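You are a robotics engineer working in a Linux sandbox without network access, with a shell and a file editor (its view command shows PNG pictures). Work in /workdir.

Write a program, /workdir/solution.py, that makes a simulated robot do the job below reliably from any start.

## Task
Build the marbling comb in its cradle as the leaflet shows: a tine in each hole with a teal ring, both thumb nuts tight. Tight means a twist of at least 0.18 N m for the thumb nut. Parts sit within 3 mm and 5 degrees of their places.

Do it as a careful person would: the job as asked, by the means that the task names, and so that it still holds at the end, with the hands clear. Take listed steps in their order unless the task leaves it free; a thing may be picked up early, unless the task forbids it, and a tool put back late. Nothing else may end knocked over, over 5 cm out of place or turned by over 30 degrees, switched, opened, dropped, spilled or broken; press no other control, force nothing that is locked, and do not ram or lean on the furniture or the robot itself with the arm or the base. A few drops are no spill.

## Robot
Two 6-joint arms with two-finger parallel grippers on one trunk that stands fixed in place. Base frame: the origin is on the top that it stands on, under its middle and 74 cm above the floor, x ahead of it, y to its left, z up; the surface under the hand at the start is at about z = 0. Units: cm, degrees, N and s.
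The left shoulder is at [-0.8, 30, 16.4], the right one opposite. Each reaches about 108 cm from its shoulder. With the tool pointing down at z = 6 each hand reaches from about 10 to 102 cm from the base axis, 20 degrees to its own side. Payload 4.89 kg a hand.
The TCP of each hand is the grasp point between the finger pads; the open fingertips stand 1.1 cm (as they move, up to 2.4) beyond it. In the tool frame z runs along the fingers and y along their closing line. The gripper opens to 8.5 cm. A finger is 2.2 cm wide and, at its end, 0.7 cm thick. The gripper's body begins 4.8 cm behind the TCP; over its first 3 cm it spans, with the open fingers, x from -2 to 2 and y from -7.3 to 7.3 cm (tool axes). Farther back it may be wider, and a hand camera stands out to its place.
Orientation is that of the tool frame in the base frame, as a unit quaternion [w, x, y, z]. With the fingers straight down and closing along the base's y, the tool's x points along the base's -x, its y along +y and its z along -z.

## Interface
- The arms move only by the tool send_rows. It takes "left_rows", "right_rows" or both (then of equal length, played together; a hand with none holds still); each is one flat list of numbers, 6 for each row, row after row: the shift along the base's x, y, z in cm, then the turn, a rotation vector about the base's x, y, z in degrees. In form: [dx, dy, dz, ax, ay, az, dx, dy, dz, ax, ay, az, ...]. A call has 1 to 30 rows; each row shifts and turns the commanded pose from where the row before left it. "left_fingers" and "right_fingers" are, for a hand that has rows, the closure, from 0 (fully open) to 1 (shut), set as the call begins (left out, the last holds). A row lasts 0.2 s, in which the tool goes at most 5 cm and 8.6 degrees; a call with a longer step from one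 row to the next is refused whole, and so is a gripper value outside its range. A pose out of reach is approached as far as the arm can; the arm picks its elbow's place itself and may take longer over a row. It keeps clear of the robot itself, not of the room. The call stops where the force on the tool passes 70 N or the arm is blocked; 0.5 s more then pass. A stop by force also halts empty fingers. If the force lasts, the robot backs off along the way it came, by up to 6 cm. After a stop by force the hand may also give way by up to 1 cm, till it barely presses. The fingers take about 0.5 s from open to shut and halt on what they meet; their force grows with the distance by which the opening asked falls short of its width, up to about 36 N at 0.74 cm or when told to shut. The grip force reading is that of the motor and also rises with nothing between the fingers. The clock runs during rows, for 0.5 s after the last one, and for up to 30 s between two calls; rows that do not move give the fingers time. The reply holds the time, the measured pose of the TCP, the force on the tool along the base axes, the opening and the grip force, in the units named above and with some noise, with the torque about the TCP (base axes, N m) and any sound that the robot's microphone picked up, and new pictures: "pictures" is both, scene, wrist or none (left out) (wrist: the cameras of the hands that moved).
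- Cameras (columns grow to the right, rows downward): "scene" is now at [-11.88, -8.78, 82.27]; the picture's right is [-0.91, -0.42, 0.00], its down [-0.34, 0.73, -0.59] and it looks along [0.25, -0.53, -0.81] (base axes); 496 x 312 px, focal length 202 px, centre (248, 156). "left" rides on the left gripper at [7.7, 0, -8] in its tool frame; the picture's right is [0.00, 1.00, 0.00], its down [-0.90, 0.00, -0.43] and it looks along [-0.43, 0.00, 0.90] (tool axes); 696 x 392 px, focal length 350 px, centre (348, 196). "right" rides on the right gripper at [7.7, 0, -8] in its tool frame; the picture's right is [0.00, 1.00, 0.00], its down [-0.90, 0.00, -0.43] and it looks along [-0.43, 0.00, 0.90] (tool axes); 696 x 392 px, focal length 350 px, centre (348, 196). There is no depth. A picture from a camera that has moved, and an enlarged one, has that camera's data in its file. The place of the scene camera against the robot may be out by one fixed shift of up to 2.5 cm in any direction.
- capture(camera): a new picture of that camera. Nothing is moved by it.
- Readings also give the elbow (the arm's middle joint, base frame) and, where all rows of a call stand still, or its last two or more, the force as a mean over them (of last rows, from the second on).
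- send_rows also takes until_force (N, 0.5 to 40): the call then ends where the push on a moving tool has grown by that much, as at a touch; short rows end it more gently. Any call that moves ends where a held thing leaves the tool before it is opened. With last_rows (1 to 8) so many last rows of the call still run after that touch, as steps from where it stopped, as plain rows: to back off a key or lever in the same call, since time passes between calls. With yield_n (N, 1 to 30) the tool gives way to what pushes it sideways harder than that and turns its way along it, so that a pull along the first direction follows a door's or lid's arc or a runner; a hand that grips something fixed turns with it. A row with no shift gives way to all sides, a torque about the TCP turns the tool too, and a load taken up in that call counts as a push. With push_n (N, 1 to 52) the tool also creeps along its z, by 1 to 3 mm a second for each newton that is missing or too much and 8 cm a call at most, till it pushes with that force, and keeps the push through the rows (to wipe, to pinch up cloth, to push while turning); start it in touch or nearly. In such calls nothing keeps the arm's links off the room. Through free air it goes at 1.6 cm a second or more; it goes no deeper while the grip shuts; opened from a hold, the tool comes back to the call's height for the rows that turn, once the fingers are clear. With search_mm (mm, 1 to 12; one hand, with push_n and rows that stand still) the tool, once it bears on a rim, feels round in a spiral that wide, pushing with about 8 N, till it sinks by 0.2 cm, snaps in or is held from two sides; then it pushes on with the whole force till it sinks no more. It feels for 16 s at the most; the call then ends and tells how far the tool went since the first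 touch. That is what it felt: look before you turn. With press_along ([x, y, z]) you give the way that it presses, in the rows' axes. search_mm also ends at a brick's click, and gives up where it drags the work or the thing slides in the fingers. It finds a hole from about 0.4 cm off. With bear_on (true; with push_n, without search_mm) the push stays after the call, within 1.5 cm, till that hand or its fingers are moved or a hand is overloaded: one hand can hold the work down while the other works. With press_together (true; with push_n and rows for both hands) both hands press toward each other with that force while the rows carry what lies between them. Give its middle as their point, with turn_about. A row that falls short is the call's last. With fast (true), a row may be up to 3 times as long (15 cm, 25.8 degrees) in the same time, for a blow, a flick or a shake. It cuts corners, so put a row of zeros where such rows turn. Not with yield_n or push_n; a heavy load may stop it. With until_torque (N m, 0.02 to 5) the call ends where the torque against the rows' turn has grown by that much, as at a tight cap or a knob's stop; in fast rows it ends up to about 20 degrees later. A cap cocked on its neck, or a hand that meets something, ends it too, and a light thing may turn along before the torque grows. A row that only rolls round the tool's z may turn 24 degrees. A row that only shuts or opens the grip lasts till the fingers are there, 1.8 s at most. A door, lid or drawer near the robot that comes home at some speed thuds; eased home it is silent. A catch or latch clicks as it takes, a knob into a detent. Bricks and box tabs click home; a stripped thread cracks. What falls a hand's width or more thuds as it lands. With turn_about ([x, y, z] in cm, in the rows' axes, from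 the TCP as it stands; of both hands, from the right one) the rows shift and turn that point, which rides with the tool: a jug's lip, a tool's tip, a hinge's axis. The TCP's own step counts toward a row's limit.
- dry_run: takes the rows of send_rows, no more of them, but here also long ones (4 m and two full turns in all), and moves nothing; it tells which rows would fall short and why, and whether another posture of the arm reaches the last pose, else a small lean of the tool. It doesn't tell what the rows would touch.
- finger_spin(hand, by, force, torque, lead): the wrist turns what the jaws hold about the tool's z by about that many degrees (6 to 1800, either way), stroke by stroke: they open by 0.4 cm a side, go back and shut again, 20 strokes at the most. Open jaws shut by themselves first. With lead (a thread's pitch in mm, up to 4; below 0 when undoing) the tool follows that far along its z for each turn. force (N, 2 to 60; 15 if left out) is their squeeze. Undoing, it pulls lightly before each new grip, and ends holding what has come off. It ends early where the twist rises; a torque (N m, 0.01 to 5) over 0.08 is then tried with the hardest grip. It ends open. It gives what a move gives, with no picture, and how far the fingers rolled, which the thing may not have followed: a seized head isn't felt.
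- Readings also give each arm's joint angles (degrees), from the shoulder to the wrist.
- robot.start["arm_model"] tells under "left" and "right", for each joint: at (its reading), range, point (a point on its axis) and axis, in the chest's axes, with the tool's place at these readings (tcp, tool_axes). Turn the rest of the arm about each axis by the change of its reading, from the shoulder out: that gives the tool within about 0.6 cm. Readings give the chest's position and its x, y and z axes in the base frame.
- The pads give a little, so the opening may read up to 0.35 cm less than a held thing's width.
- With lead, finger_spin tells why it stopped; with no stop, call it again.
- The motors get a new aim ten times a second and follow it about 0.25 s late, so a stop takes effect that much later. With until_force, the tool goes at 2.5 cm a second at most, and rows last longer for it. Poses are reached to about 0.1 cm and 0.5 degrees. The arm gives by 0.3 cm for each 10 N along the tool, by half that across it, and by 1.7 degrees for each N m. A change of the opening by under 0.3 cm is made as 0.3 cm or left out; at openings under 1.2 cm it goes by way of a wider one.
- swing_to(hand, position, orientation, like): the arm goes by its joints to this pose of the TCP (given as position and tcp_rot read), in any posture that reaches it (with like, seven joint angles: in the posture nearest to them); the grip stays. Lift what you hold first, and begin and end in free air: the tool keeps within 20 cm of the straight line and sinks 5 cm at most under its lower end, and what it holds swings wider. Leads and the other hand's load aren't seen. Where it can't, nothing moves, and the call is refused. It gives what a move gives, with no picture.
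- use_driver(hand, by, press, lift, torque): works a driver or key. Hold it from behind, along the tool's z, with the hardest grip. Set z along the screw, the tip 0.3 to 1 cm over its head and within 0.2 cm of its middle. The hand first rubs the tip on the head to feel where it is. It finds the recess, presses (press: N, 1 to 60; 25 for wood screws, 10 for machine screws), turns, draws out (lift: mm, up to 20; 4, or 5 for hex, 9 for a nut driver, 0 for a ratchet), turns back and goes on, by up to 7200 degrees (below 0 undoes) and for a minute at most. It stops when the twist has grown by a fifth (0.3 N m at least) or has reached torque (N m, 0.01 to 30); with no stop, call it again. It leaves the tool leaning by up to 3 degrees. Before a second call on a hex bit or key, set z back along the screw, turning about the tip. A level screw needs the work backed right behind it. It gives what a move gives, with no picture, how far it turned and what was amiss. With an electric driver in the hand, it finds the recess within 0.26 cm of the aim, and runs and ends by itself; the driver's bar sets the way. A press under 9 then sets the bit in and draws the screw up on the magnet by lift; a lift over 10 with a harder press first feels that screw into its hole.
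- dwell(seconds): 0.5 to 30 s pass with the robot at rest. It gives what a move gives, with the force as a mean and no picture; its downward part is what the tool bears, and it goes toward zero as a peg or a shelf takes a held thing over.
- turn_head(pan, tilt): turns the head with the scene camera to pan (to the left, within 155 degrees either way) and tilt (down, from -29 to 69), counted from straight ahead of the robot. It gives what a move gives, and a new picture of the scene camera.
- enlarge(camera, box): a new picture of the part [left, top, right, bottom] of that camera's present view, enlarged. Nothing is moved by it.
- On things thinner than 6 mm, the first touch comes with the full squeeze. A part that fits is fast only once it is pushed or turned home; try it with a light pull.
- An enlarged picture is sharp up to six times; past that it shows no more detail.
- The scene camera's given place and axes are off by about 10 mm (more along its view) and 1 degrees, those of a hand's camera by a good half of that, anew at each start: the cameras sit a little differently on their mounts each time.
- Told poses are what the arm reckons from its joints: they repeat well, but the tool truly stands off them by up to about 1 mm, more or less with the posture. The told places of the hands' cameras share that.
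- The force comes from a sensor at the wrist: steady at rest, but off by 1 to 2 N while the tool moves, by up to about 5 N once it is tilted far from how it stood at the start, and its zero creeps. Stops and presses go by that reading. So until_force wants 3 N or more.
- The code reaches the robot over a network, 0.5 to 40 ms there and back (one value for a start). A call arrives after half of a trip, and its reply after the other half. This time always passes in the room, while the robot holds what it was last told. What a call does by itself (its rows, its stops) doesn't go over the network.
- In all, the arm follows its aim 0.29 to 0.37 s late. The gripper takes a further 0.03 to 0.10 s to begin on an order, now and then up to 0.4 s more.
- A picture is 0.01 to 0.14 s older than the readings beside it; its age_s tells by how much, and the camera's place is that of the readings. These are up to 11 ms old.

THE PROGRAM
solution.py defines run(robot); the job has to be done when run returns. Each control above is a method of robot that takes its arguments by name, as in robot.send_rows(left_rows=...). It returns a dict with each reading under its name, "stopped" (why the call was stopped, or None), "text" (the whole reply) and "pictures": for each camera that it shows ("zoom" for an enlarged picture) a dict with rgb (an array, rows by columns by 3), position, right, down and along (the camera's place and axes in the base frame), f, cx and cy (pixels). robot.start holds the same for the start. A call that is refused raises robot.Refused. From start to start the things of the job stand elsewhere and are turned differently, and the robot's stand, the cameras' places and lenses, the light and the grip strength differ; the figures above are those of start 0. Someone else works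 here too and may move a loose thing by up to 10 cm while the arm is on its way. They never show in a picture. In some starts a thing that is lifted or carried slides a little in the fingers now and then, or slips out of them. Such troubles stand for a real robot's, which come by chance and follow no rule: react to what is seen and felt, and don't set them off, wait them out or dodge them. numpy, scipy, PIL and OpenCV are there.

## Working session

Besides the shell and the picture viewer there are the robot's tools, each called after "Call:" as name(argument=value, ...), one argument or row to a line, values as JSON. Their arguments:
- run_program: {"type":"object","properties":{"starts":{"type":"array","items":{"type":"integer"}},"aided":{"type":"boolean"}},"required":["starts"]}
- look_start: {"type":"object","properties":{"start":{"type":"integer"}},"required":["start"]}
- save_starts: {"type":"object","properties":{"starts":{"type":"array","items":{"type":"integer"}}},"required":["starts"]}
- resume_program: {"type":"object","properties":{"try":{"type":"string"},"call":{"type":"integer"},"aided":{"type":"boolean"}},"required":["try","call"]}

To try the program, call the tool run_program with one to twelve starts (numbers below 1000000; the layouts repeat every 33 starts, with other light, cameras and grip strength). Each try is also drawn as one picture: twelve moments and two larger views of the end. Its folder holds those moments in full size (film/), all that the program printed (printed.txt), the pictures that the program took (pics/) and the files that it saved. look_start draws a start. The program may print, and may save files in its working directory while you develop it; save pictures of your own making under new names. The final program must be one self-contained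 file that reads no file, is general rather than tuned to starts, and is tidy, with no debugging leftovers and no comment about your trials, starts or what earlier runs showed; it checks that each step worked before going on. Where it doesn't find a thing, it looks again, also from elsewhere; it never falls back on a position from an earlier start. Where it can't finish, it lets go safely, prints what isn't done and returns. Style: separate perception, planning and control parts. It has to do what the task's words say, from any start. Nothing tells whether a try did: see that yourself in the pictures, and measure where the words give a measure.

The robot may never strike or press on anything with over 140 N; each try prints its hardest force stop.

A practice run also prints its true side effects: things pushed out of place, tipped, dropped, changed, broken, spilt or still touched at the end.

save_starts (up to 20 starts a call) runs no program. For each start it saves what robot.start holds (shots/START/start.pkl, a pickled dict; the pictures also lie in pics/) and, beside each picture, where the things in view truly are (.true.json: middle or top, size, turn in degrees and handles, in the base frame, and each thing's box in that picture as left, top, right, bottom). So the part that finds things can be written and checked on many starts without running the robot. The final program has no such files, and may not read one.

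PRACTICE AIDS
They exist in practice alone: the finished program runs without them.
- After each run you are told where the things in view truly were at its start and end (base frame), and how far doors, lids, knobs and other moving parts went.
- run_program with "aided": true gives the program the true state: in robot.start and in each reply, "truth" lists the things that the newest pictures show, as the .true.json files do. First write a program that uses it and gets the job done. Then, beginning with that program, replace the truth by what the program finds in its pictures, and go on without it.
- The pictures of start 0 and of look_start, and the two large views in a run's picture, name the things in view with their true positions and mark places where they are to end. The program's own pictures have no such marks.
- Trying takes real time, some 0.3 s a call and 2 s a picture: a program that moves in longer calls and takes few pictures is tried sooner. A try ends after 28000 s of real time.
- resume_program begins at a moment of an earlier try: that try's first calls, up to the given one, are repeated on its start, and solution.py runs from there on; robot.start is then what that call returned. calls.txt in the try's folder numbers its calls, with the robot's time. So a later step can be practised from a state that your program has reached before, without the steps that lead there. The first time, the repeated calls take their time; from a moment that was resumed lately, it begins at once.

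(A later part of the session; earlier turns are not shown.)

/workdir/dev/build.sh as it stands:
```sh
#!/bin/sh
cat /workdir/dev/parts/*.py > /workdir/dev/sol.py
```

```bash
cd /workdir/dev; wc -l parts/*; cat parts/70_job*
```

```text
   204 parts/10_geometry.py
   139 parts/20_robot.py
   342 parts/30_parts.py
   308 parts/40_perception.py
   100 parts/45_stock.py
    47 parts/46_checks.py
    76 parts/47_locate.py
   474 parts/50_planning.py
   224 parts/60_control.py
   655 parts/70_job.py
  2569 total
# =============================================================================
# Job
# =============================================================================

TABLE = dots(np.arange(-8, 81, 4), np.arange(-108, 109, 4), 0)  # where things are looked for
PROBES = 0.16 * np.array([(0, 0), (1, 0), (-1, 0), (0, 1), (0, -1), (2, 0), (-2, 0), (1, 1), (-1, -1), (1, -1), (-1, 1),
                          (3, 0), (-3, 0)])  # where a part is offered, in turn: along the pads and across them
RUN_DOWN = NUT_DOWN + 0.4 * PITCH  # so far a nut turns freely
WANTED_TWIST, LEAST_TWIST = 0.35, 0.22  # a nut is turned up to the one; the other has to do if the fingers slip
HOLDING_TWIST = 0.15  # so much a tight nut bears when it is tried the other way


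class Mover:
    """Brings the arms to postures, one at a time, by planned routes that the robot has confirmed."""

    def __init__(self, body, planner):
        self.body, self.planner = body, planner

    def go(self, rig, joints, then=()):
        """Tells whether there was a way to the posture, and on through the further poses."""
        route = self.planner.route(rig, joints)
        if route is None or not self.body.can_follow(rig.side, route, then):
            print("   no way", route is None, self.body.state["text"][:250] if route is not None else joints.round())
            return False
        self.body.travel(rig.side, route)
        return True

    def empty(self, side):
        return Rig(side, self.body.opening(side))

    def park(self, side):
        rest = self.planner.rest.get(side)
        return rest is None or swing(self.body.joints(side), rest) < 3 or self.go(self.empty(side), rest)

    def prepare(self, side, opening=None):
        """Gets the other arm out of this one's way, and sets this one's fingers."""
        if not (self.park(OTHER[side]) or self.park(side) and self.park(OTHER[side])):
            raise Failure(f"the {OTHER[side]} arm finds no way to its rest")
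        if opening:
            self.body.open_to(side, opening)

    def look_at(self, points, distance, weights=None, sides=SIDES, unlike=()):
        weights = np.ones(len(points)) if weights is None else weights
        for farther in (1.0, 1.35, 1.8):
            for side, joints in self.planner.viewpoints(sides, points, weights, farther * distance, unlike)[:12]:
                self.prepare(side)
                if self.go(self.empty(side), joints):
                    return self.body.look(side)
        raise Failure("no camera can be brought to the place")


class Scout:
    """Finds the things and keeps the world true to the pictures."""

    def __init__(self, body, world, mover):
        self.body, self.world, self.mover = body, world, mover
        self.examined = None  # the thing that a search has just found

    def likely_places(self):
        """Weights for the table's points: high before the hands, low far from them."""
        middle = np.mean([self.body.robot.start[side + "_position"] for side in SIDES], 0) * [0, 1, 0] + [28, 0, 0]
        weights = np.exp(-norm((TABLE - middle) / [32, 48, 1]) ** 4) + 0.02 * np.exp(-norm(TABLE - middle) / 60)
        return weights * np.all([norm(TABLE - arm.foot) > 9 for arm in ARMS.values()], 0)

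    def survey(self):
        """Looks about till every part is found; then finds the cameras' mounts from closer looks."""
        stock, weights, followed = Stock(), self.likely_places(), []
        views = [self.body.look(side) for side in SIDES]
        for _ in range(16):
            for view in views:
                stock.add(view)
                self.world.things = stock.things()
                weights[view.sees(TABLE, self.world.boxes()) & (norm(TABLE - origin(view.pose)) < 75)] *= 0.15
            if len(self.world.things) == sum(WANTED.values()):
                break
            for box in self.world.boxes():
                weights[box.distance(TABLE) < 1] = 0
            hints = [hint for hint in stock.hints() if all(norm(hint[0] - done) > 3 for done in followed)]
            if hints and len(stock.views) > 3 + 2 * len(followed):
                followed.append(hints[0][0])
                views = [self.mover.look_at(hints[0], 42)]
            else:
                views = [self.mover.look_at(TABLE, 50, weights)]
        else:
            raise Failure("not all parts were found")
        stock.calibrate(self.body.mounts)
        self.mover.planner.choose_rests()
        for side in sorted(SIDES, key=lambda side: side != views[-1].side):
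            self.calibrate(stock, side)
        self.world.bare = stock.bare_table()
        for holder in self.world.all(HOLDER):
            self.world.things += [Thing(TINE, seat.local, holder) for seat in holder_seats(holder)]

    def calibrate(self, stock, side):
        things = [thing for thing in self.world.things if thing.kind.period == 180]
        points = [carry(thing.pose, oblong(*2 * thing.kind.boxes[0].half[:2], 2)) for thing in things]
        weights = np.repeat([3.0 if thing.kind is SPINE else 1.0 for thing in things], 4)
        views = []
        while len(views) < 5:
            views.append(self.mover.look_at(np.concatenate(points), 30, weights, [side], views))
            stock.add(views[-1])
            self.world.things = stock.things()
            doubt = stock.calibrate(self.body.mounts)[side]
            print("   mount", side, self.body.mounts[side].round(2), round(doubt, 3))
            if len(views) > 1 and doubt < 0.05:
                return

    def others(self, thing):
        return self.world.boxes(but=[thing])

    def confirm(self, thing, view):
        """Fits a thing that stands loose anew, and fails if it is no longer about there."""
        before, found = thing.pose, refit(view, thing.kind, thing.pose, self.others(thing))
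        if found is None and thing is self.examined:
            return
        if found is None:
            self.world.lose(thing, thing.middle())
        else:
            thing.put(found)
        if found is None or not same_place(thing.kind, before, found, 1.0):
            raise Moved(f"the {thing.kind.name} is not where it was")

    def as_seen(self, views, seat, guess, boxes=()):
        """The seat's pose by these pictures of its base, which takes out their camera's own small errors."""
        if seat.base is None:
            return guess
        base = fit(views, seat.base.kind, guess @ inverse(seat.local), 0.3, NEARLY_KNOWN,
                   self.others(seat.base) + list(boxes), seat.local @ shift(z=seat.depth))
        print("   base", round(base.shown, 2), round(base.in_view, 2), step_between(guess, base.pose @ seat.local).round(2))
        return base.pose @ seat.local if base.shown > 0.5 else guess

    def sits(self, part, view):
        """Whether the picture shows the part where the world has it."""
        pose = self.as_seen([view], Seat(part.base, part.local), part.pose)
        if part.base is None:
            found = refit(view, part.kind, pose, self.others(part)) if part.kind.steady(pose) else None
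            print("   lies", found is not None and step_between(pose, found).round(2))
            part.put(pose if found is None else found)
            return found is not None
        if part.kind is TINE:
            return shows_tine(view, pose, self.others(part))
        found = fit([view], part.kind, pose, 0.5, ANY_WAY * (1 if part.kind.period else 0.2), self.others(part))
        ends = [(x * part.kind.size * 0.8, 0, 0) for x in (-1, 1)] if part.kind.period else [(0, 0, 0.7)]
        off = carry(found.pose, ends) - carry(pose, ends)
        print("   seated", round(found.shown, 2), round(found.in_view, 2), step_between(pose, found.pose).round(2), off.round(2).ravel())
        return found.shown > 0.55 and norm(off).max() < 0.75 and np.abs(off[:, 2]).max() < 0.4

    def inspect(self, parts):
        """Those of the parts that do not show in their seats, from any of three sides."""
        points, views = np.concatenate([carry(part.pose, part.kind.solids[0].corners) for part in parts]), []
        while parts and len(views) < 3:
            views.append(self.mover.look_at(points, 26, unlike=views))
            parts = [part for part in parts if not self.sits(part, views[-1])]
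        return parts

    def read_rings(self, spine):
        points, views = carry(spine.pose, vec(*np.transpose(HOLES), SPINE_TOP)), []
        while len(views) < 4:
            views.append(self.mover.look_at(points, 24, unlike=views))
            found = fit(views[-1:], SPINE, spine.pose, 0.4, NEARLY_KNOWN, self.others(spine))
            if holes := ringed_holes(views[-1], Thing(SPINE, found.pose)):
                return holes
        raise Failure("the rings could not be read")

    def find(self, part, seats, near):
        """Finds a part whose place is in doubt: near that point, in one of the seats or else lying about."""
        self.world.lose(part, near)
        for supposed in [Thing(part.kind, seat.local, seat.base) for seat in seats
                         if seat.base and norm((origin(seat.pose) - near)[:2]) < 6]:
            points = carry(supposed.pose, part.kind.solids[0].corners)
            with self.world.supposing(added=[supposed]):
                sits = self.sits(supposed, self.mover.look_at(points, 24))
            if sits:
                self.world.place(part, supposed.base, supposed.local)
                break
        self.search()

    def search(self):
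        """Finds the lost things again."""
        for thing, near in list(self.world.lost.items()):
            with self.world.supposing(without=[other for other in self.world.things if other.base is thing]):
                pose = self.hunt(thing.kind, near)
            self.world.place(thing, None, pose)
            self.examined = thing

    def hunt(self, kind, near):
        """Looks round that point and then farther off; the weaker a lead, the later it is followed."""
        cells, boxes = near * [1, 1, 0] + dots(*[np.arange(-45, 46, 2.5)] * 2, 0.6), self.world.boxes()
        gaps = [box.distance(cells) for box in boxes] + [norm(cells - arm.foot) - 7 for arm in ARMS.values()]
        cells = cells[np.min(gaps, 0) > 0.3]
        weights, views, pool, refuted = np.exp(-norm((cells - near)[:, :2]) / 9), [], [], []
        for least in np.linspace(0.72, 0.35, 20):
            views = views[-1:] + [self.mover.look_at(cells, 30 + kind.size, weights, unlike=views[-1:])]
            weights[views[-1].sees(cells, boxes) & (norm(cells - origin(views[-1].pose)) < 48 + kind.size)] *= 0.2
            pool += [(score - norm(kind.middle(guess) - near) / 200, guess)
                     for guess, score in leads(views[-1], kind, self.world.things)]
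            for score, guess in sorted(pool, key=lambda lead: -lead[0]):
                if score > least and all(norm(kind.middle(guess) - place) > 2 for place in refuted):
                    print("   lead", kind.middle(guess).round(1), round(score, 2))
                    if (pose := self.examine(kind, guess)) is not None:
                        return pose
                    refuted.append(kind.middle(guess))
        raise Failure(f"the {kind.name} was not found again")

    def examine(self, kind, guess):
        """The pose of a thing that lies about there, if close pictures from two or three sides show one."""
        views, close_ups = [], []
        while len(views) < 3:
            points = kind.corners(guess)[::5]
            try:
                views.append(self.mover.look_at(points, 21 + kind.size / 2, unlike=views))
            except Failure:
                return None
            close_ups.append(self.body.magnify(views[-1].side, views[-1], np.concatenate([points - 1, points + 1])))
            if len(views) > 1 and (pose := locate(views, close_ups, kind, guess, self.world.boxes())) is not None:
                print("   located", kind.middle(pose).round(2), round(tilt_of(pose), 1))
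                return None if all(in_conflict(kind, pose, view, self.world.things) for view in views) else pose
            again = [lead for lead in leads(views[-1], kind, self.world.things)
                     if norm(kind.middle(lead[0]) - kind.middle(guess)) < 2 + kind.size / 3]
            if not again and len(views) > 1:
                return None
            guess = max(again, key=lambda lead: lead[1], default=[guess])[0]
        return None


class Carrier:
    """Takes parts and puts them in their seats."""

    def __init__(self, body, world, planner, mover, scout):
        self.body, self.world, self.planner, self.mover, self.scout = body, world, planner, mover, scout

    def bring(self, part, seat):
        """Gets the part into the seat, by way of a stop-over if need be."""
        patience = STOP_OVER_COST
        for _ in range(8):
            if self.world.occupant(seat) is part:
                return
            self.clear_way(part)
            if self.carry(part, self.planner.options(part, seat, patience)):
                patience = np.inf
        raise Failure(f"the {part.kind.name} could not be put in its place")

    def clear_way(self, part):
        """Makes room for a hand at the part: loose things are moved aside, or a tine is drawn into the open."""
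        for _ in range(5):
            if self.planner.can_take(part, part.kind.holds):
                return
            for thing in self.planner.blockers(part):
                if moves := self.planner.stop_overs(thing, [Seat(None, thing.pose)]):
                    self.carry(thing, moves)
                    break
            else:
                if not (part.kind is TINE and part.base is None and self.drag(part)):
                    return

    def drag(self, tine):
        """Tells whether a hand could get to the tine; it is then looked for anew."""
        body = self.body
        for drag in self.planner.drags(tine)[:12]:
            side, end = drag.side, shift(*drag.way) @ drag.tool
            self.mover.prepare(side)
            body.set_fingers(side, 0)
            if self.mover.go(self.mover.empty(side), ARMS[side].joints(drag.tool @ shift(z=-STAND_OFF)),
                             [drag.tool, end, end @ shift(z=-STAND_OFF)]):
                break
        else:
            return False
        print(f"{body.state['time']:.0f} drag", side, round(drag.cost, 1), tine.middle().round(1), drag.way.round(1), round(tilt_of(drag.tool)))
        self.planner.dragged.append(drag)
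        try:
            if not body.glide(side, drag.tool, 0.3, until_force=5):
                body.settle(side, drag.tool, 0.1)
                body.lower(side, shift(z=-1.0) @ drag.tool, 0.6, 3.0)
            body.glide(side, shift(*drag.way) @ body.pose(side), 0.08, until_force=14)
< truncated lines 287-362 >
...None, self.body.state["text"][:250])
        return False

    def take(self, part, rig, grip):
        body, side, kind = self.body, rig.side, part.kind
        for back in (5.0, 0.0):
            view = body.look(side)
            self.scout.confirm(part.base or part, view)
            pose = self.scout.as_seen([view], Seat(part.base, part.local), part.pose)
            if kind is TINE and part.base and shows_tine(view, pose, self.scout.others(part)) is False:
                raise Failure("the tine did not show in its holder")
            tool = pose @ grip
            touched = body.glide(side, tool @ shift(z=-back), 0.3, **({} if back else {"until_force": 7}))
            if touched and norm(origin(body.pose(side)) - origin(tool)) > 0.3:
                raise Failure(f"the fingers met something on their way to the {kind.name}")
        self.scout.examined = None
        body.settle(side, shift(z=0.12) @ body.pose(side) if touched else tool)
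        if rig.hold.low:
            body.lower(side, shift(z=-0.6) @ tool, 0.0, 3.0)
        body.set_fingers(side, 0)
        if not body.holds(side, rig.hold):
            raise Failure(f"the fingers missed the {kind.name}")
        rig.held = inverse(body.pose(side)) @ pose
        self.world.lose(part, part.middle())
        body.glide(side, shift(z=lift_for(part)) @ body.pose(side), 0.25)

    def sight(self, rig, seat=None, seat_pose=None):
        """Looks where the part sits in the fingers; given a seat, also gives where that is."""
        body, side, kind = self.body, rig.side, rig.kind
        if not body.holds(side, rig.hold):
            raise Dropped(f"the {kind.name} slipped from the {side} hand")
        if not rig.hold.usual:
            return seat_pose
        views, tool = [body.look(side)], body.pose(side)
        if not kind.period:
            points = [kind.corners(tool @ rig.held)] + ([carry(seat_pose, circle(1.2, seat.depth))] if seat else [])
            views.append(body.magnify(side, views[0], np.concatenate(points)))
        found = fit_held(views[-1], kind, tool, rig.held)
        print("   held", round(found.shown, 2), round(found.in_view, 2), (step_between(rig.held, inverse(tool) @ found.pose)).round(2))
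        if found.shown > 0.5:
            rig.held = inverse(tool) @ found.pose
        return self.scout.as_seen(views, seat, seat_pose, Thing(kind, tool @ rig.held).boxes()) if seat else seat_pose

    def hover(self, rig, seat):
        """Brings the held part over its seat; gives its turn and fall there, and the seat's pose as seen."""
        arm = ARMS[rig.side]
        for turned, fall in self.planner.puts(rig, seat)[:8]:
            down = shift(z=fall) @ seat.pose @ turned
            over = shift(z=seat.depth + HOVER) @ down
            beside = [shift(z=4) @ over @ shift(y=y) for y in (6, -6) if rig.kind.period and seat.base]
            beside.sort(key=lambda pose: -self.planner.room(rig, arm.joints(pose @ inverse(rig.held)))[0])
            for first in beside + [over]:
                tools = np.array([first, over, down]) @ inverse(rig.held)
                joints = arm.joints(tools[0])
                if (self.planner.room(rig, joints) >= CLOSE).all() and self.mover.go(rig, joints, tools[1:]):
                    return turned, fall, self.sight(rig, seat, seat.pose)
        raise Failure(f"the {rig.kind.name} cannot be brought over its place")

    def put(self, part, rig, seat):
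        """Lowers the held part into the seat; if it meets an edge, it is offered again a little to the side."""
        body, side, kind = self.body, rig.side, rig.kind
        self.sight(rig)
        turned, fall, target = self.hover(rig, seat)
        entry = seat.depth - fall
        for along, across in PROBES if seat.depth else PROBES[:1]:
            closing = unit(body.pose(side)[:3, 1] * [1, 1, 0])
            probe = shift(*(along * np.cross(closing, UP) + across * closing + fall * UP))
            for _ in range(3):
                tool = probe @ target @ turned @ inverse(rig.held)
                body.settle(side, shift(z=entry + 1.5) @ tool)
                target = self.sight(rig, None if kind.period else seat, target)
                tool, before = probe @ target @ turned @ inverse(rig.held), tool
                if norm(origin(tool @ rig.held) - origin(before @ rig.held)) < 0.15:
                    break
            body.settle(side, shift(z=entry + 1.5) @ tool)
            press = 0.0 if fall else 0.15
            short = body.lower(side, shift(z=-press) @ tool, entry + press, kind.touch) - press
            print("   lowered", along, across, round(short, 2), body.wrench(side)[0])
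            if short < (max(0.3, entry / 2, entry - 1.2) if seat.depth else 1.2):
                break
            body.glide(side, shift(z=1.5) @ body.pose(side), 0.3)
        else:
            raise Failure(f"the {kind.name} does not go into its place")
        if kind is TINE and not seat.base:  # it rolls at the least push, so it is to come to rest between the pads
            body.set_fingers(side, rig.hold.width + 0.45)
            body.call("dwell", seconds=1.5)
        self.world.place(part, seat.base, seat.local @ turned if kind.period else seat.local)


class Tightener:
    """Screws the nuts down in strokes, turning the hand about the stud."""

    def __init__(self, body, world, planner, mover):
        self.body, self.world, self.planner, self.mover = body, world, planner, mover

    def approach(self, nut, stroke):
        self.mover.prepare(stroke.side, NUT.holds[0].opening)
        angles = stroke.arc * np.array([4, 3, 2, 1, 0, 2, 4, 5, 6, 7, 8]) / 8
        tools = shift(*origin(nut.pose)) @ turn(z=-angles) @ stroke.grip
        stand_off = ARMS[stroke.side].joints(tools[0] @ shift(z=-STAND_OFF))
        return self.mover.go(self.mover.empty(stroke.side), stand_off, tools)

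    @contextmanager
    def at(self, seat):
        """Brings a hand to the nut on that stud, and takes it away again afterwards."""
        body, nut = self.body, self.world.occupant(seat)
        stroke = next((stroke for stroke in self.planner.strokes(seat)[:12] if self.approach(nut, stroke)), None)
        if stroke is None:
            raise Failure("no hand can turn the nut")
        side = stroke.side
        print(f"{body.state['time']:.0f} screw", side, stroke.arc, round(stroke.cost, 1))
        view = body.magnify(side, body.look(side), carry(nut.pose, circle(2.0, 0.7)))
        found = fit([view], NUT, nut.pose, 0.3, NEARLY_KNOWN, self.world.boxes(but=[nut]))
        print("   nut", round(found.shown, 2), step_between(nut.pose, found.pose).round(2))
        crank = Crank(body, stroke, nut, origin(found.pose if found.shown > 0.6 else nut.pose)[:2])
        try:
            if body.glide(side, crank.tool(crank.angle), 0.3, until_force=8):
                raise Failure("the fingers met something on their way to the nut")
            yield crank
        finally:
            crank.let_go()
            middle = shift(z=max(body.pose(side)[2, 3] - crank.tool(0)[2, 3], 0)) @ crank.tool(stroke.arc / 2)
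            body.glide(side, middle)
            body.glide(side, middle @ shift(z=-STAND_OFF), 0.3)

    @staticmethod
    def spin(crank):
        """Spins the nut down to just over the bar, in whole strokes."""
        while (left := FACE * np.round((crank.nut.local[2, 3] - RUN_DOWN) / PITCH * 360 / FACE)) > 0:
            crank.take_hold()
            crank.turn_to(min(crank.arc, left))

    @staticmethod
    def wind(crank, arc):
        """Turns the nut on till it takes the wanted twist, or till the pads ride over its corners twice running."""
        twists, slips = [0.0, 0.0], 0
        for _ in range(int(6 * 360 / arc)):
            crank.take_hold()
            first, openings = len(twists), [crank.body.opening(crank.side)]
            for twist in crank.steps(arc, STEP):
                twists.append(twist)
                openings.append(crank.body.opening(crank.side))
                if np.mean(twists[-3:]) >= WANTED_TWIST:
                    print("   wound", np.round(twists[first:], 2), openings)
                    return
            print("   steps", np.round(twists[first:], 2), openings)
            slips = slips + 1 if np.ptp(openings) > 0.09 and max(twists[first:]) >= LEAST_TWIST else 0
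            if slips == 2:
                return
        raise Failure("the nut does not get tight")

    @staticmethod
    def holds(crank, arc):
        """Whether the nut resists being undone; one that is only jammed on a tipped bar does not."""
        crank.take_hold(arc)
        twists = [0.0]
        for twist in crank.steps(0, 0.6 * STEP):
            twists.append(twist)
            if -np.mean(twists[-2:]) >= HOLDING_TWIST:
                print("   holds", np.round(twists, 2))
                return True
        print("   holds not", np.round(twists, 2))
        return False

    def run_down(self, seat):
        with self.at(seat) as crank:
            self.spin(crank)

    def tighten(self, seat):
        """Tells whether the nut, turned as far as it goes, also holds."""
        with self.at(seat) as crank:
            self.spin(crank)
            arc = min(crank.arc, FACE)
            crank.tare(arc)
            self.wind(crank, arc)
            holds = self.holds(crank, arc)
            self.wind(crank, arc)
            crank.nut.local = shift(z=NUT_DOWN - crank.nut.local[2, 3]) @ crank.nut.local
            return holds

    def slacken(self, seat):
        with self.at(seat) as crank:
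            for _ in range(2):
                crank.take_hold(min(crank.arc, FACE))
                crank.turn_to(0)


class Job:
    def __init__(self, robot):
        self.body, self.world = Body(robot), World()
        self.planner = Planner(self.body, self.world)
        self.mover = Mover(self.body, self.planner)
        self.scout = Scout(self.body, self.world, self.mover)
        self.carrier = Carrier(self.body, self.world, self.planner, self.mover, self.scout)
        self.tightener = Tightener(self.body, self.world, self.planner, self.mover)
        self.holes = None

    @property
    def spine(self):
        return self.world.all(SPINE)[0]

    def fetch_far_parts(self):
        """The comb will stand in the way of an arm's shoulder; parts out of reach by then are fetched first."""
        cradle = self.world.all(CRADLE)[0]
        spine = Thing(SPINE, spine_seat(cradle).local, cradle)
        bar = Thing(BAR, bar_seat(spine).local, spine)
        nuts = [Thing(NUT, seat.local, spine) for seat in nut_seats(spine)]
        for part in self.world.all(BAR):
            self.fetch(part, [bar_seat(spine)], [spine])
        for part in self.world.all(NUT):
            self.fetch(part, nut_seats(spine), [spine, bar], nuts)
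        for part in self.world.all(TINE):
            self.fetch(part, tine_seats(spine, [HOLES[0], HOLES[-1]]), [spine])

    def fetch(self, part, seats, built, its_like=()):
        """Sees to it that the part can be taken to the seats, once those parts and its like are built in."""
        fetched = False
        for _ in range(6):
            with self.world.supposing_built([*built, *its_like]), self.world.supposing(without=self.world.all(TINE)):
                if self.planner.can_take(part) and (fetched or self.planner.in_reach(part.middle())):
                    return
            self.carrier.clear_way(part)
            moves = self.planner.stop_overs(part, seats, built) or self.planner.rescues(part, seats, built)
            if not moves:
                return
            fetched = self.carrier.carry(part, moves)

    def fill(self, seats, kind):
        """Puts a part of that kind into each of the spine's seats that is empty."""
        while empty := [seat for seat in seats if not self.world.occupant(seat)]:
            loose = [part for part in self.world.all(kind) if part.base is not self.spine]
            self.carrier.bring(*self.planner.pairs(loose, empty)[0])

    def seat_spine(self):
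        self.carrier.bring(self.spine, spine_seat(self.world.all(CRADLE)[0]))

    def set_tines(self):
        self.holes = self.holes or self.scout.read_rings(self.spine)
        seats = tine_seats(self.spine, self.holes)
        if len(seats) > len(self.world.all(TINE)):
            raise Failure("there are more rings than tines")
        self.fill(seats, TINE)
        if astray := self.scout.inspect([self.world.occupant(seat) for seat in seats]):
            self.world.lose(astray[0], astray[0].middle())
            raise Failure("a tine was not in its hole")

    def lay_bar(self):
        self.carrier.bring(self.world.all(BAR)[0], bar_seat(self.spine))

    def studs(self):
        """The nuts' seats, first the one at which a hand has the least room."""
        return sorted(nut_seats(self.spine),
                      key=lambda seat: -min([stroke.cost for stroke in self.planner.strokes(seat)], default=0))

    def start_nuts(self):
        """The easy nut goes down to just over the bar, so that the other one cannot tip it."""
        studs = self.studs()
        self.fill(studs, NUT)
        self.tightener.run_down(studs[1])

    def tighten_nuts(self):
        """A nut that does not hold is jammed by the other one, through the bar; that one is eased for a while."""
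        studs = self.studs()
        loose, easings = list(studs), 0
        while loose:
            if self.tightener.tighten(loose[0]) or easings == 2:
                del loose[0]
            else:
                loose[1:], easings = [seat for seat in studs if seat is not loose[0]], easings + 1
                self.tightener.slacken(loose[1])
        if astray := self.scout.inspect(self.world.all(BAR) + self.world.all(NUT)):
            raise Failure(f"a {astray[0].kind.name} does not show in its place")

    def steps(self):
        return {"find the parts": self.scout.survey, "fetch the far parts": self.fetch_far_parts,
                "seat the spine": self.seat_spine, "set the tines": self.set_tines, "lay the handle bar": self.lay_bar,
                "start the nuts": self.start_nuts, "tighten the nuts": self.tighten_nuts}

    def succeeds(self, step):
        for _ in range(3):
            try:
                self.scout.search()
                step()
                return True
            except Failure as failure:
                print(f"A step failed, as {failure}.")
        return False

    def clear_hands(self):
        for side in SIDES * 2:
            try:
                self.mover.park(side)
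            except Failure as failure:
                print(f"The {side} arm is not at rest, as {failure}.")


def run(robot):
    job = Job(robot)
    left = job.steps()
    for name, step in job.steps().items():
        if not job.succeeds(step):
            break
        del left[name]
    job.clear_hands()
    print(f"Not done: {', '.join(left)}." if left else "The comb is built and both nuts are tight.")
```

```bash
cd /workdir/dev; cat parts/60_control*; cat x_resume.py; cat mk.sh; cat exp_nuts.py; cat t62.py
```

```text
# =============================================================================
# Control
# =============================================================================

ROW_SHIFT, ROW_TURN, CALL_ROWS = 4.6, 8.0, 30


class Body:
    """The robot: its latest readings, its cameras, and the moves that it is given."""

    def __init__(self, robot):
        self.robot, self.state = robot, dict(robot.start)
        self.mounts = {side: np.zeros(6) for side in SIDES}  # how far each camera sits off its told place

    def call(self, control, **arguments):
        try:
            reply = getattr(self.robot, control)(**arguments)
        except self.robot.Refused as refusal:
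            raise Failure(f"{control} was refused: {refusal}") from refusal
        self.state.update(reply)
        return reply

    # ---- readings ----

    def pose(self, side):
        axes = Rotation.from_quat(np.roll(self.state[side + "_tcp_rot"], -1)).as_matrix()
        return frame(axes, self.state[side + "_position"])

    def joints(self, side):
        return np.delete(np.array(self.state[side + "_joint angles"], float), 2)

    def opening(self, side):
        return self.state[side + "_opening"]

    def holds(self, side, hold):
        return (abs(self.opening(side) - hold.width + 0.05) < min(0.35, 0.6 * hold.width)
                and self.state[side + "_grip_force"] > 6)

    def wrench(self, side):
        """Force on the tool, and torque about the TCP."""
        return np.array(self.state[side + "_ft_force"], float), np.array(self.state[side + "_ft_torque"], float)

    # ---- cameras ----

    def view(self, side, picture, whole=None):
        arm, other = ARMS[side], OTHER[side]
        links = (HEAD_COLUMN + arm.links(self.joints(side), arm.VISIBLE)[arm.ROOT]
                 + ARMS[other].links(self.joints(other), arm.VISIBLE)
                 + hand_shape(self.opening(other)).moved(self.pose(other)))
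        fingers = [box.moved(self.pose(side)) for box in finger_boxes(self.opening(side))]
        picture = dict(picture, position=origin(self.pose(side) @ CAMERA))  # so that pictures and moves agree
        return View(side, picture, self.mounts[side], fingers, links, whole)

    def look(self, side):
        return self.view(side, self.call("capture", camera=side)["pictures"][side])

    def magnify(self, side, whole, points):
        """An enlarged picture of the part of the whole view that holds the points."""
        pixels = np.clip(whole.project(points), 0, whole.size)
        size = whole.size * np.clip((np.ptp(pixels, axis=0) / whole.size).max() + 0.03, 0.25, 1)
        corner = np.clip((pixels.min(0) + pixels.max(0) - size) / 2, 0, whole.size - size)
        box = [int(value) for value in (*corner, *(corner + size))]
        return self.view(side, self.call("enlarge", camera=side, box=box)["pictures"]["zoom"], whole)

    # ---- moves ----

    def rows(self, side, poses, start=None):
        return step_between(np.concatenate([[self.pose(side) if start is None else start], poses[:-1]]), poses)

    def follow(self, side, poses, opening=None, start=None, **options):
        """Takes the tool through the poses, one for each row; tells whether it was stopped.

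        The rows lead on from where the tool is, or from the start that it was last sent to.
        """
        rows = self.rows(side, np.asarray(poses), start)
        if opening is not None:
            options[side + "_fingers"] = float(np.clip(1 - opening / FULL_OPENING, 0, 1))
        for first in range(0, len(rows), CALL_ROWS):
            options[side + "_rows"] = rows[first:first + CALL_ROWS].ravel().tolist()
            stopped = self.call("send_rows", **options)["stopped"]
            if stopped and "left the tool" in stopped and not opening:
                raise Dropped(f"the part slipped from the {side} hand")
            if stopped:
                return True
        return False

    def set_fingers(self, side, opening):
        self.follow(side, [self.pose(side)], opening)

    def open_to(self, side, opening):
        """Sets the empty fingers; a small change is made by way of a wider opening, or it would be left out."""
        off = abs(self.opening(side) - opening)
        for width in (opening, ) if off > 0.4 else (opening + 1, opening) if off > 0.15 else ():
            self.set_fingers(side, width)

    def glide(self, side, goal, pace=1.0, **options):
        """A straight move at that share of the top speed; tells whether it was stopped."""
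        start = self.pose(side)
        return self.follow(side, between(start, goal, eased(effort(step_between(start, goal)) / pace)), **options)

    def settle(self, side, goal, within=0.04):
        """Takes out what is left between the tool and the goal."""
        for _ in range(3):
            left = step_between(self.pose(side), goal)
            if norm(left[:3]) < within and norm(left[3:]) < 6 * within:
                return
            self.glide(side, goal, 0.5)
        if norm(left[:3]) > 0.5 or norm(left[3:]) > 2:
            raise Failure(f"the {side} hand falls short of its aim")

    def lower(self, side, goal, entry, touch):
        """Goes straight down to the goal or a touch, creeping at the end and at that height over it.

        Gives how far the tool stays short.
        """
        heights = [self.pose(side)[2, 3] - goal[2, 3]]
        while heights[-1] > 0:
            creep = heights[-1] < 0.5 or -0.5 < heights[-1] - entry < 0.6
            heights.append(max(0.0, heights[-1] - (0.1 if creep else 0.3)))
        self.follow(side, shift(z=heights[1:] or [0.0]) @ goal, until_force=touch)
        return self.pose(side)[2, 3] - goal[2, 3]

    def route_poses(self, side, route):
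        arm, poses = ARMS[side], []
        for start, end in zip([self.joints(side)] + route, route):
            fine = np.linspace(start, end, 100)
            along = arm.pose(fine)
            spent = np.concatenate([[0], np.cumsum(effort(step_between(along[:-1], along[1:])) + 1e-6)])
            shares = np.interp(eased(spent[-1]) * spent[-1], spent, np.linspace(0, 1, len(fine)))
            poses.append(arm.pose(start + shares[:, None] * (end - start)))
        return np.concatenate(poses)

    def travel(self, side, route, opening=None):
        poses = self.route_poses(side, route)
        if self.follow(side, np.concatenate([poses, poses[-1:]]), opening):
            raise Failure(f"the {side} arm was stopped on its way")
        if swing(self.joints(side), route[-1]) > 8:
            raise Failure(f"the {side} arm did not arrive")

    def can_follow(self, side, route, then=()):
        """Asks the robot whether it could go along the route, and from there straight through further poses."""
        poses = self.route_poses(side, route)
        picks = np.linspace(len(poses) - 1, 0, min(len(poses), CALL_ROWS - len(then)))[::-1]
        rows = self.rows(side, np.array([*poses[np.round(picks).astype(int)], *then]))
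        try:
            return "every row is in reach" in self.call("dry_run", **{side + "_rows": rows.ravel().tolist()})["text"]
        except Failure:
            return False


class Crank:
    """A hand at a nut, that turns about the nut's axis and follows its thread; angles grow clockwise."""

    def __init__(self, body, stroke, nut, centre):
        self.body, self.side, self.grip, self.arc = body, stroke.side, stroke.grip, stroke.arc
        self.nut, self.centre, self.angle, self.shut = nut, centre, stroke.arc / 2, False
        self.idle = np.polynomial.Polynomial([0.0])

    def tool(self, angle):
        return shift(*self.centre, self.nut.pose[2, 3]) @ turn(z=-angle) @ self.grip

    def turn_to(self, angle):
        start, pace = self.angle, 0.6 if self.shut else 1.0
        angles = start + (angle - start) * eased(abs(angle - start) / ROW_TURN / pace)
        sinking = np.minimum(PITCH * (angles - start) / 360, self.nut.local[2, 3] - NUT_DOWN) * self.shut
        try:
            if self.body.follow(self.side, shift(z=-sinking) @ self.tool(angles), start=self.tool(start)):
                raise Failure("the hand was stopped as it turned about the nut")
        except Dropped:  # the nut resists so much that the pads have slid off it
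            angle = (90 - yaw_of(self.body.pose(self.side) @ inverse(self.grip))) % 360 - 90
        self.angle, self.nut.local = angle, shift(z=-sinking[-1]) @ self.nut.local

    def take_hold(self, angle=0.0):
        self.let_go()
        self.turn_to(angle)
        self.body.settle(self.side, self.tool(angle), 0.12)
        self.shut = True
        self.body.set_fingers(self.side, 0)
        if not self.body.holds(self.side, NUT.holds[0]):
            raise Failure("the fingers missed the nut")

    def let_go(self):
        if self.shut:
            self.body.set_fingers(self.side, NUT.holds[0].opening)
            self.shut = False

    def twist(self):
        """The torque about the nut's axis that the wrist feels."""
        force, torque = self.body.wrench(self.side)
        lever = (origin(self.body.pose(self.side)) - vec(*self.centre, 0)) / 100
        return torque[2] + np.cross(lever, force)[2] - self.idle(self.angle)

    def steps(self, angle, size):
        """Turns to the angle in steps, or till the pads begin to slide off; yields the twist at rest after each."""
        for angle in np.linspace(self.angle, angle, round(abs(angle - self.angle) / size) + 1)[1:]:
            self.turn_to(angle)
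            yield self.twist()
            if self.shut and not self.body.holds(self.side, NUT.holds[0]):
                return

    def tare(self, arc):
        """Learns what the wrist's sensor reads along that arc with the fingers open."""
        self.let_go()
        self.turn_to(0)
        readings = [(self.angle, twist) for end in (arc, 0) for twist in self.steps(end, STEP)]
        self.idle = np.polynomial.Polynomial.fit(*np.transpose(readings), 2)
        print("   idle", np.round(readings, 2)[:, 1])


def effort(steps):
    """How many rows each step takes at the top speed."""
    return np.maximum(norm(steps[..., :3]) / ROW_SHIFT, norm(steps[..., 3:]) / ROW_TURN)


def eased(rows):
    """How far along a move of that many full rows each row ends, if it starts and stops gently."""
    for count in range(1, int(rows) + 6):
        order = np.arange(count)
        sizes = np.minimum(1, np.minimum(0.5 * (order + 1), 0.3 * (count - order)))
        if sizes.sum() >= rows:
            break
    return np.cumsum(sizes) / sizes.sum()


# practice only: goes on from the snapshot that suits the resumed moment
import glob
J=G['Job']; steps=J.steps; now=robot.start['time']; best=None
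for f in glob.glob('/workdir/runs/%s/snaps.pkl'%opt['runs']):
    for k,s in pickle.load(open(f,'rb')).items():
        d=abs(s['state']['time']-now)/10+sum(np.abs(np.subtract(s['state'][x+'_position'],robot.start.get(x+'_position',s['state'][x+'_position']))).sum() for x in('left','right'))
        if best is None or d<best[0]: best=(d,f,k,s)
G['print']('resume',best[:3])
def my_steps(self):
    S=steps(self)
    if not self.world.things:
        extra=restore(G,self,best[3]); self.body.state=dict(best[3]['state'],**self.body.state)
        if best[2][1]=='find': self.world.lose(extra[0],self.body.pose(min(G['SIDES'],key=lambda s:self.body.pose(s)[2,3]))[:3,3])
    del S['find the parts']
    if self.spine.base is not None: del S['fetch the far parts']
    return S
J.steps=my_steps
C=G['Carrier']; carry=C.carry; done=[]
def my_carry(self,part,moves):
    ok=carry(self,part,moves); done.append(ok)
    if sum(done)>=opt.get('carries',99): raise Stop('enough')
    return ok
C.carry=my_carry
if opt.get('tines_only'):
    def stop(self): raise Stop('tines set')
    J.lay_bar=stop
#!/bin/sh
cd /workdir/dev; sh build.sh; (cat sol.py; echo; echo "OPTIONS = dict($1)"; cat hook.py) > ../solution.py; python3 -m py_compile ../solution.py

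def run(robot):
    np.set_printoptions(suppress=True, linewidth=220, precision=2)
    import builtins
    globals()['print'] = lambda *a: None
    say = builtins.print
    job = Job(robot); body, world = job.body, job.world
    cradle = Thing(CRADLE, flat(*CRADLE_AT)); spine = Thing(SPINE, spine_seat(cradle).local, cradle); bar = Thing(BAR, bar_seat(spine).local, spine)
    seats = nut_seats(spine)
    nuts = [Thing(NUT, shift(x, 0, RUN_DOWN), spine) for x in STUDS]
    world.things = [cradle, spine, bar] + nuts + [Thing(LEAFLET, flat(*LEAFLET_AT))]
    job.planner.choose_rests()
    class No: shown = 0; pose = np.eye(4)
    globals()['fit'] = lambda *a, **k: No
    def truth(side):
        r = body.call("capture", camera=side)
        return ' '.join(f"{t['name'][-3:]}{t['centre']}y{t['yaw']:.0f}t{t['tilt']}" for t in r.get("truth", []) if t['name'] in ('thumb nut', 'comb handle bar')).replace(', ', ',')
    for which, legs in PLAN:
        with job.tightener.at(seats[which]) as crank:
            say('nut', which, crank.side, crank.arc, crank.centre, truth(crank.side))
            for step, count in legs:
                if step == 'grip':
                    crank.let_go(); crank.turn_to(count); body.settle(crank.side, crank.tool(count)); say('idle', round(crank.twist(3), 2))
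                    body.set_fingers(crank.side, 0); crank.shut = True
                    continue
                out = []
                for _ in range(count):
                    a = crank.angle
                    body.follow(crank.side, crank.tool(a + step * np.array([0.5, 1.0])), start=crank.tool(a)); crank.angle = a + step
                    out.append((crank.twist(), body.opening(crank.side)))
                    if step > 0 and len(out) > 3 and min(o[0] for o in out[-2:]) > LIMIT: break
                out = np.array(out)
                say('to', crank.angle, ' '.join(f'{x * 100:.0f}' for x in out[:, 0]), '| o', out[:, 1].min(), out[:, 1].max(), truth(crank.side))
import glob,re,sys,numpy as np
for r in sorted(glob.glob('/workdir/runs/'+sys.argv[1]+'_start*')):
    try: L=[l for l in open(r+'/trace.txt') if l.startswith('##')]
    except OSError: continue
    if not any('wound' in l or 'steps [' in l for l in L): continue
    print(r.split('/')[-1]); cur=None; out=[]
    for l in L:
        if ' screw ' in l: cur=[' '.join(l.split()[3:5]),[],[],False]; out.append(cur)
        elif cur and re.search(r'(steps|wound) \[.*\]',l) and not cur[3]:
            a=re.findall(r'\[([^\]]*)\]',l); tw=np.array(a[0].split(),float); op=np.array(a[1].split(','),float) if len(a)>1 and ',' in a[1] else np.zeros(len(tw)+1)
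            cur[1]+=list(tw)
            if np.ptp(op)>0.09 or 'wound' in l: cur[3]=True
        elif cur and 'holds' in l: cur[2].append('NOT' if 'not' in l else 'ok')
    for c in out:
        if c[1]: print('   %-11s %-4s n=%2d '%(c[0],''.join(c[2]),len(c[1])),' '.join('%2d'%round(100*t) for t in c[1][-40:]))
```

```bash
cd /workdir/dev; python3 t62.py '056'; cat hook.py; sed -n 1,140p parts/30_parts.py
```

```text
056_start420
   left 45.0   ok   n=42   2  2  6  4  1  1  3  3  5  3  0  0  1  4  6  5  1  5  1  2  5  7  4  3  6  8  6  7  3  6  9  6  7 11 -6  8 12 11 18 21
   left 180.0  ok   n= 5  23 25 33 40 38
056_start421
   left 45.0   ok   n=32   6  1  5  3  7  4  3  0  6  0  8  9  0  6 -3  4 -1  3  4  6  5  8 13 18 18 22 29 27 38 27 38 44
   left 180.0  ok   n= 3  30 30 46
056_start422
   left 45.0   ok   n=18   2 -3  1  2  2  7  1  2  1 -2  1 -1  0  3 -1 -2  5  2
   left 180.0  ok   n= 6  33 30 28 30 30 37
056_start423
   left 45.0   ok   n=36   3  4  5  7  7  2  1  3  4  4  2  9  4  6  4  3  4  6  2  2  6  4  2  3  1  6 10 10 13 21 21 19 18 26 17 12
   left 180.0  ok   n= 6  23 28 24 30 23 23
056_start424
   left 45.0   ok   n=16   5  5  6  7  1 -1  3  9  1 16 15 21 26 33 35 55
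   left 180.0  NOT  n=35   7  6  8  6 10 11 10  5 10  7 10  8  8 13  6  9 11  8 10  9  9 10 13 12 10 11 13 11 49 30 19  4 34 61 46
   left 180.0  NOT  n= 5  16  2 33 61 49
   left 180.0  NOT  n= 5  17  1 26 62 48
   left 45.0   ok   n= 6   6 -14 31 43 28 25
056_start425
   left 45.0   ok   n=24   3  2  7  4  4  8  5  1  3  3  5 10 11  7 10 13 11 14 18 20 23 22 26 18
   left 180.0  NOT  n= 6  16 19 25 24 20 22
   left 180.0  ok   n= 6   9 18 22 16 13  7
   left 45.0   ok   n= 6  22 15 11 -1 28 34
056_start426
   left 45.0   ok   n=24   4  7  0  6  4  7  4  9  3  7  6  7  5  6 14 15 20 24 21 24 27 37 39 36
   left 180.0  ok   n= 6   6 -12  9 13 13 12
056_start427
   right 45.0  ok   n=29   9  7  4  5  6  4  3  5 14 11  9  7 14  6  7 10 13 16 17 13 28 25 29 31 37 27 27 17 23
   left 135.0  ok   n= 6  21 21 18 15  7 -5
056_start428
   left 45.0   ok   n=36   5 10  4 10  5 10 -2 -2  4  1  1  3 -1  5  5 -3  5  6  4  3  9  8  5 15 17 17 17 24 29 40 34 26 22 28  9 -4
   left 180.0  ok   n=12  24 24 32 31 29 27 27 24 18  8 -6 33
056_start429
   right 37.5  ok   n=20   2  1  8  0  6  4 12  2  5  3  4 -2  0  1 10  2  9  6 11 17
   left 180.0  ok   n= 7  24 23 24 31 33 38 42
056_start443
   right 45.0  ok   n=34   9  0  6  7  7 -1  1  8  7  6  3  6  2 11 11  7  4  2  5 10  8  6  4  7 12 19 21 22 24 28 23 21 17 19
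   left 135.0  ok   n=12  18 22 25 36 31 24 22 21 15 10 -1 17
056_start452
   left 180.0  ok   n=18   4  3  5  4  8 12 16 18 23 22 18 14  4 12 29 31 32 17
   right 180.0 NOT  n=31   5  7  8  6  7  5  5  8  7  6  8  8  6 11  9 10 10 10  8 10 10  8  9 12 11 10 11 12 35 40 32
   right 180.0 NOT  n= 6  31 18  7 -7 44 40
   right 180.0 NOT  n= 6  31 20  9 -6 45 41
   left 180.0  ok   n= 6  20  9 -8 33 33 31


_run = run
def run(robot):
    import sys, traceback, pickle, time, builtins, os, json
    sys.path.insert(0, '/workdir/dev')
    from rec import Rec
    import devhook
    np.set_printoptions(suppress=True, linewidth=200, precision=2)
    robot = Rec(robot)
    def dev_print(*a):
        line = ' '.join(map(str, a))
        robot.out.write('## ' + line + '\n')
        if not line.startswith('   ') and not line[:1].isdigit():
            builtins.print(f"[{robot.n}] {line}")
    G = _run.__globals__
    G['print'] = dev_print
    try:
        devhook.install(G, robot, OPTIONS)
        _run(robot)
    except devhook.Stop as stop:
        dev_print('STOP', stop)
    except Exception:
        dev_print(traceback.format_exc()[-900:])
    dev_print('END', robot.state['time'], 'cpu', round(time.process_time()))
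    robot.save()
# =============================================================================
# Parts
# =============================================================================

SEAT_HEIGHT, GUIDE_HEIGHT = 4.8, 1.0  # the cradle bears the spine at this height, between guides
SPINE_TOP, BAR_TOP = 1.4, 1.2
STUD_X, STUD_TOP = 10.4, 4.8
SHANK, HEAD, TINE_TOP = 4.8, 5.3, 5.8
LYING_TILT = 6.5  # of a tine that lies on its tip and its head
HOLDER_FLOOR, HOLDER_TOP = 0.4, 2.8
NUT_TOP = 1.4
NUT_CATCH = 0.6  # how far a nut slips over its stud before the thread begins
BAR_SEAT = SPINE_TOP + TINE_TOP - SHANK  # the bar lies on the tines' heads
NUT_DOWN = BAR_SEAT + BAR_TOP
PITCH, FACE = 0.1, 45.0  # of the thread; from one face of the nut to the next
HOLES = [(x, y) for x in np.arange(-7.5, 8, 3) for y in (-0.9, 0.9)]
HOLDER_HOLES = [(x, 0.0) for x in (-4.0, 0.0, 4.0)]
STUDS = (-STUD_X, STUD_X)


def oblong(length, width, z, x=0.0, y=0.0):
    return vec(x + length / 2 * np.array([1, 1, -1, -1]), y + width / 2 * np.array([1, -1, -1, 1]), z)


def circle(radius, z, x=0.0, y=0.0, count=24):
    angles = np.arange(count) * 2 * np.pi / count
    return vec(x + radius * np.cos(angles), y + radius * np.sin(angles), z)


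def dots(xs, ys, z):
    return vec(*grid(xs, ys), z)


def rim(length, width, z, spacing):
    """Points round an oblong."""
    xs, ys = (np.linspace(-size / 2, size / 2, int(size / spacing) + 2) for size in (length, width))
    return np.concatenate([dots(xs[1:-1], ys[[0, -1]], z), dots(xs[[0, -1]], ys, z)])


class Solid:
    """A convex piece or a flat mark whose outline is looked for in pictures.

    The cue names what sets it off from what lies around it; a telling outline has to show.
    Some pieces stand out only once the thing is tilted.
    """

    def __init__(self, cue, *layers, telling=True, from_tilt=0.0):
        self.cue, self.corners, self.telling, self.from_tilt = cue, np.concatenate(layers), telling, from_tilt
        self.flat = len(layers) == 1


@dataclass
class Marks:
    """Points of a thing at rest that have a paint (weight over 0), or beside it that have not (below 0)."""

    paint: str
    points: np.ndarray
    weight: float


@dataclass(eq=False)
class Hold:
    """A way to have a part between the pads, reckoned for the part in that pose on the table."""

    width: float
    opening: float
    lowest: float  # height of the fingertips
    offsets: tuple  # along the table's x
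    leans: tuple = (0, 12, -12, 22, -22, 32, -32, 42, -42, 52)
    lie: np.ndarray = field(default_factory=shift)
    asides: tuple = (0,)  # along the table's y, on which the fingers close
    kind: "Kind" = None

    @property
    def usual(self):
        return self is self.kind.holds[0]

    @property
    def low(self):
        """Whether the part lies so low that the pads ride up over it, unless they reach right down to the table."""
        return self.lowest < 0.2


@dataclass(eq=False)
class Kind:
    name: str
    size: float  # half its length
    period: float  # it looks the same after a turn by this much; 0 if it is round
    solids: list
    boxes: list
    marks: list = field(default_factory=list)
    rest: np.ndarray = field(default_factory=shift)  # its pose as it lies on the table
    chance: float = 0.72  # a picture may bear out so much of its outlines by chance
    holds: tuple = ()  # the usual one, then those for a part that has fallen
    rods: Capsules = None  # its rough shape, if it is loose
    touch: float = 0.0  # a push that tells that it has met something
    tumbles: np.ndarray = field(default_factory=lambda: shift(z=[0.0]))  # how it may be turned after a fall
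    tilts: tuple = (0,)  # those in which it can lie on the table by itself
    halfway: np.ndarray = ()  # poses to leave it in on the table, if one hold cannot turn it the right way up

    def __post_init__(self):
        for hold in self.holds:
            hold.kind = self

    def headings(self, step):
        """The ways that it can be turned as it lies on the table."""
        return np.arange(0, 360 if tilt_of(self.rest) > 1 else self.period or step, step)

    def steady(self, pose):
        return np.abs(tilt_of(pose) - np.array(self.tilts)).min() < 10

    def middle(self, pose):
        return origin(pose @ self.boxes[0].pose)

    def corners(self, pose):
        return carry(pose, np.concatenate([solid.corners for solid in self.solids]))

    def lowest(self, pose):
        return self.corners(pose)[:, 2].min()


def plank_rods(z):
    return [((-11.4, y, z), (11.4, y, z), z + 0.1) for y in (-1.35, 0, 1.35)]


def on_edge(thickness):
    return shift(0, thickness / 2, 2) @ turn(x=90)


PLANK_DOTS = [0, -3, 3, -6, 6, -9, 9, -11.3, 11.3], [0, -1.2, 1.2]
PLANK_TUMBLES = turn(x=[0, 30, -30, 60, -60, 90, -90, 115, -115, 180])
TIPPED = shift(y=[-2, 2]) @ turn(x=[45, -45]) @ shift(y=[2, -2])  # let go from here, a plank settles the right way up
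UPSIDE_DOWN, ON_RIM = shift(z=NUT_TOP) @ turn(y=180), shift(-0.87, 0, 1.3) @ turn(y=90)
LYING = shift(z=0.655) @ turn(y=LYING_TILT - 90) @ turn(z=180) @ shift(z=-HEAD)
ON_HEAD = shift(z=TINE_TOP) @ turn(y=180)
STEEP, SLANTING = (0, 20, -20), (0, 22, -22, 35, -35, 44, -44, 54)

SPINE = Kind(
    "spine", 12.0, 180,
    solids=[Solid("warm", oblong(24, 4, 0), oblong(24, 4, SPINE_TOP))]
```

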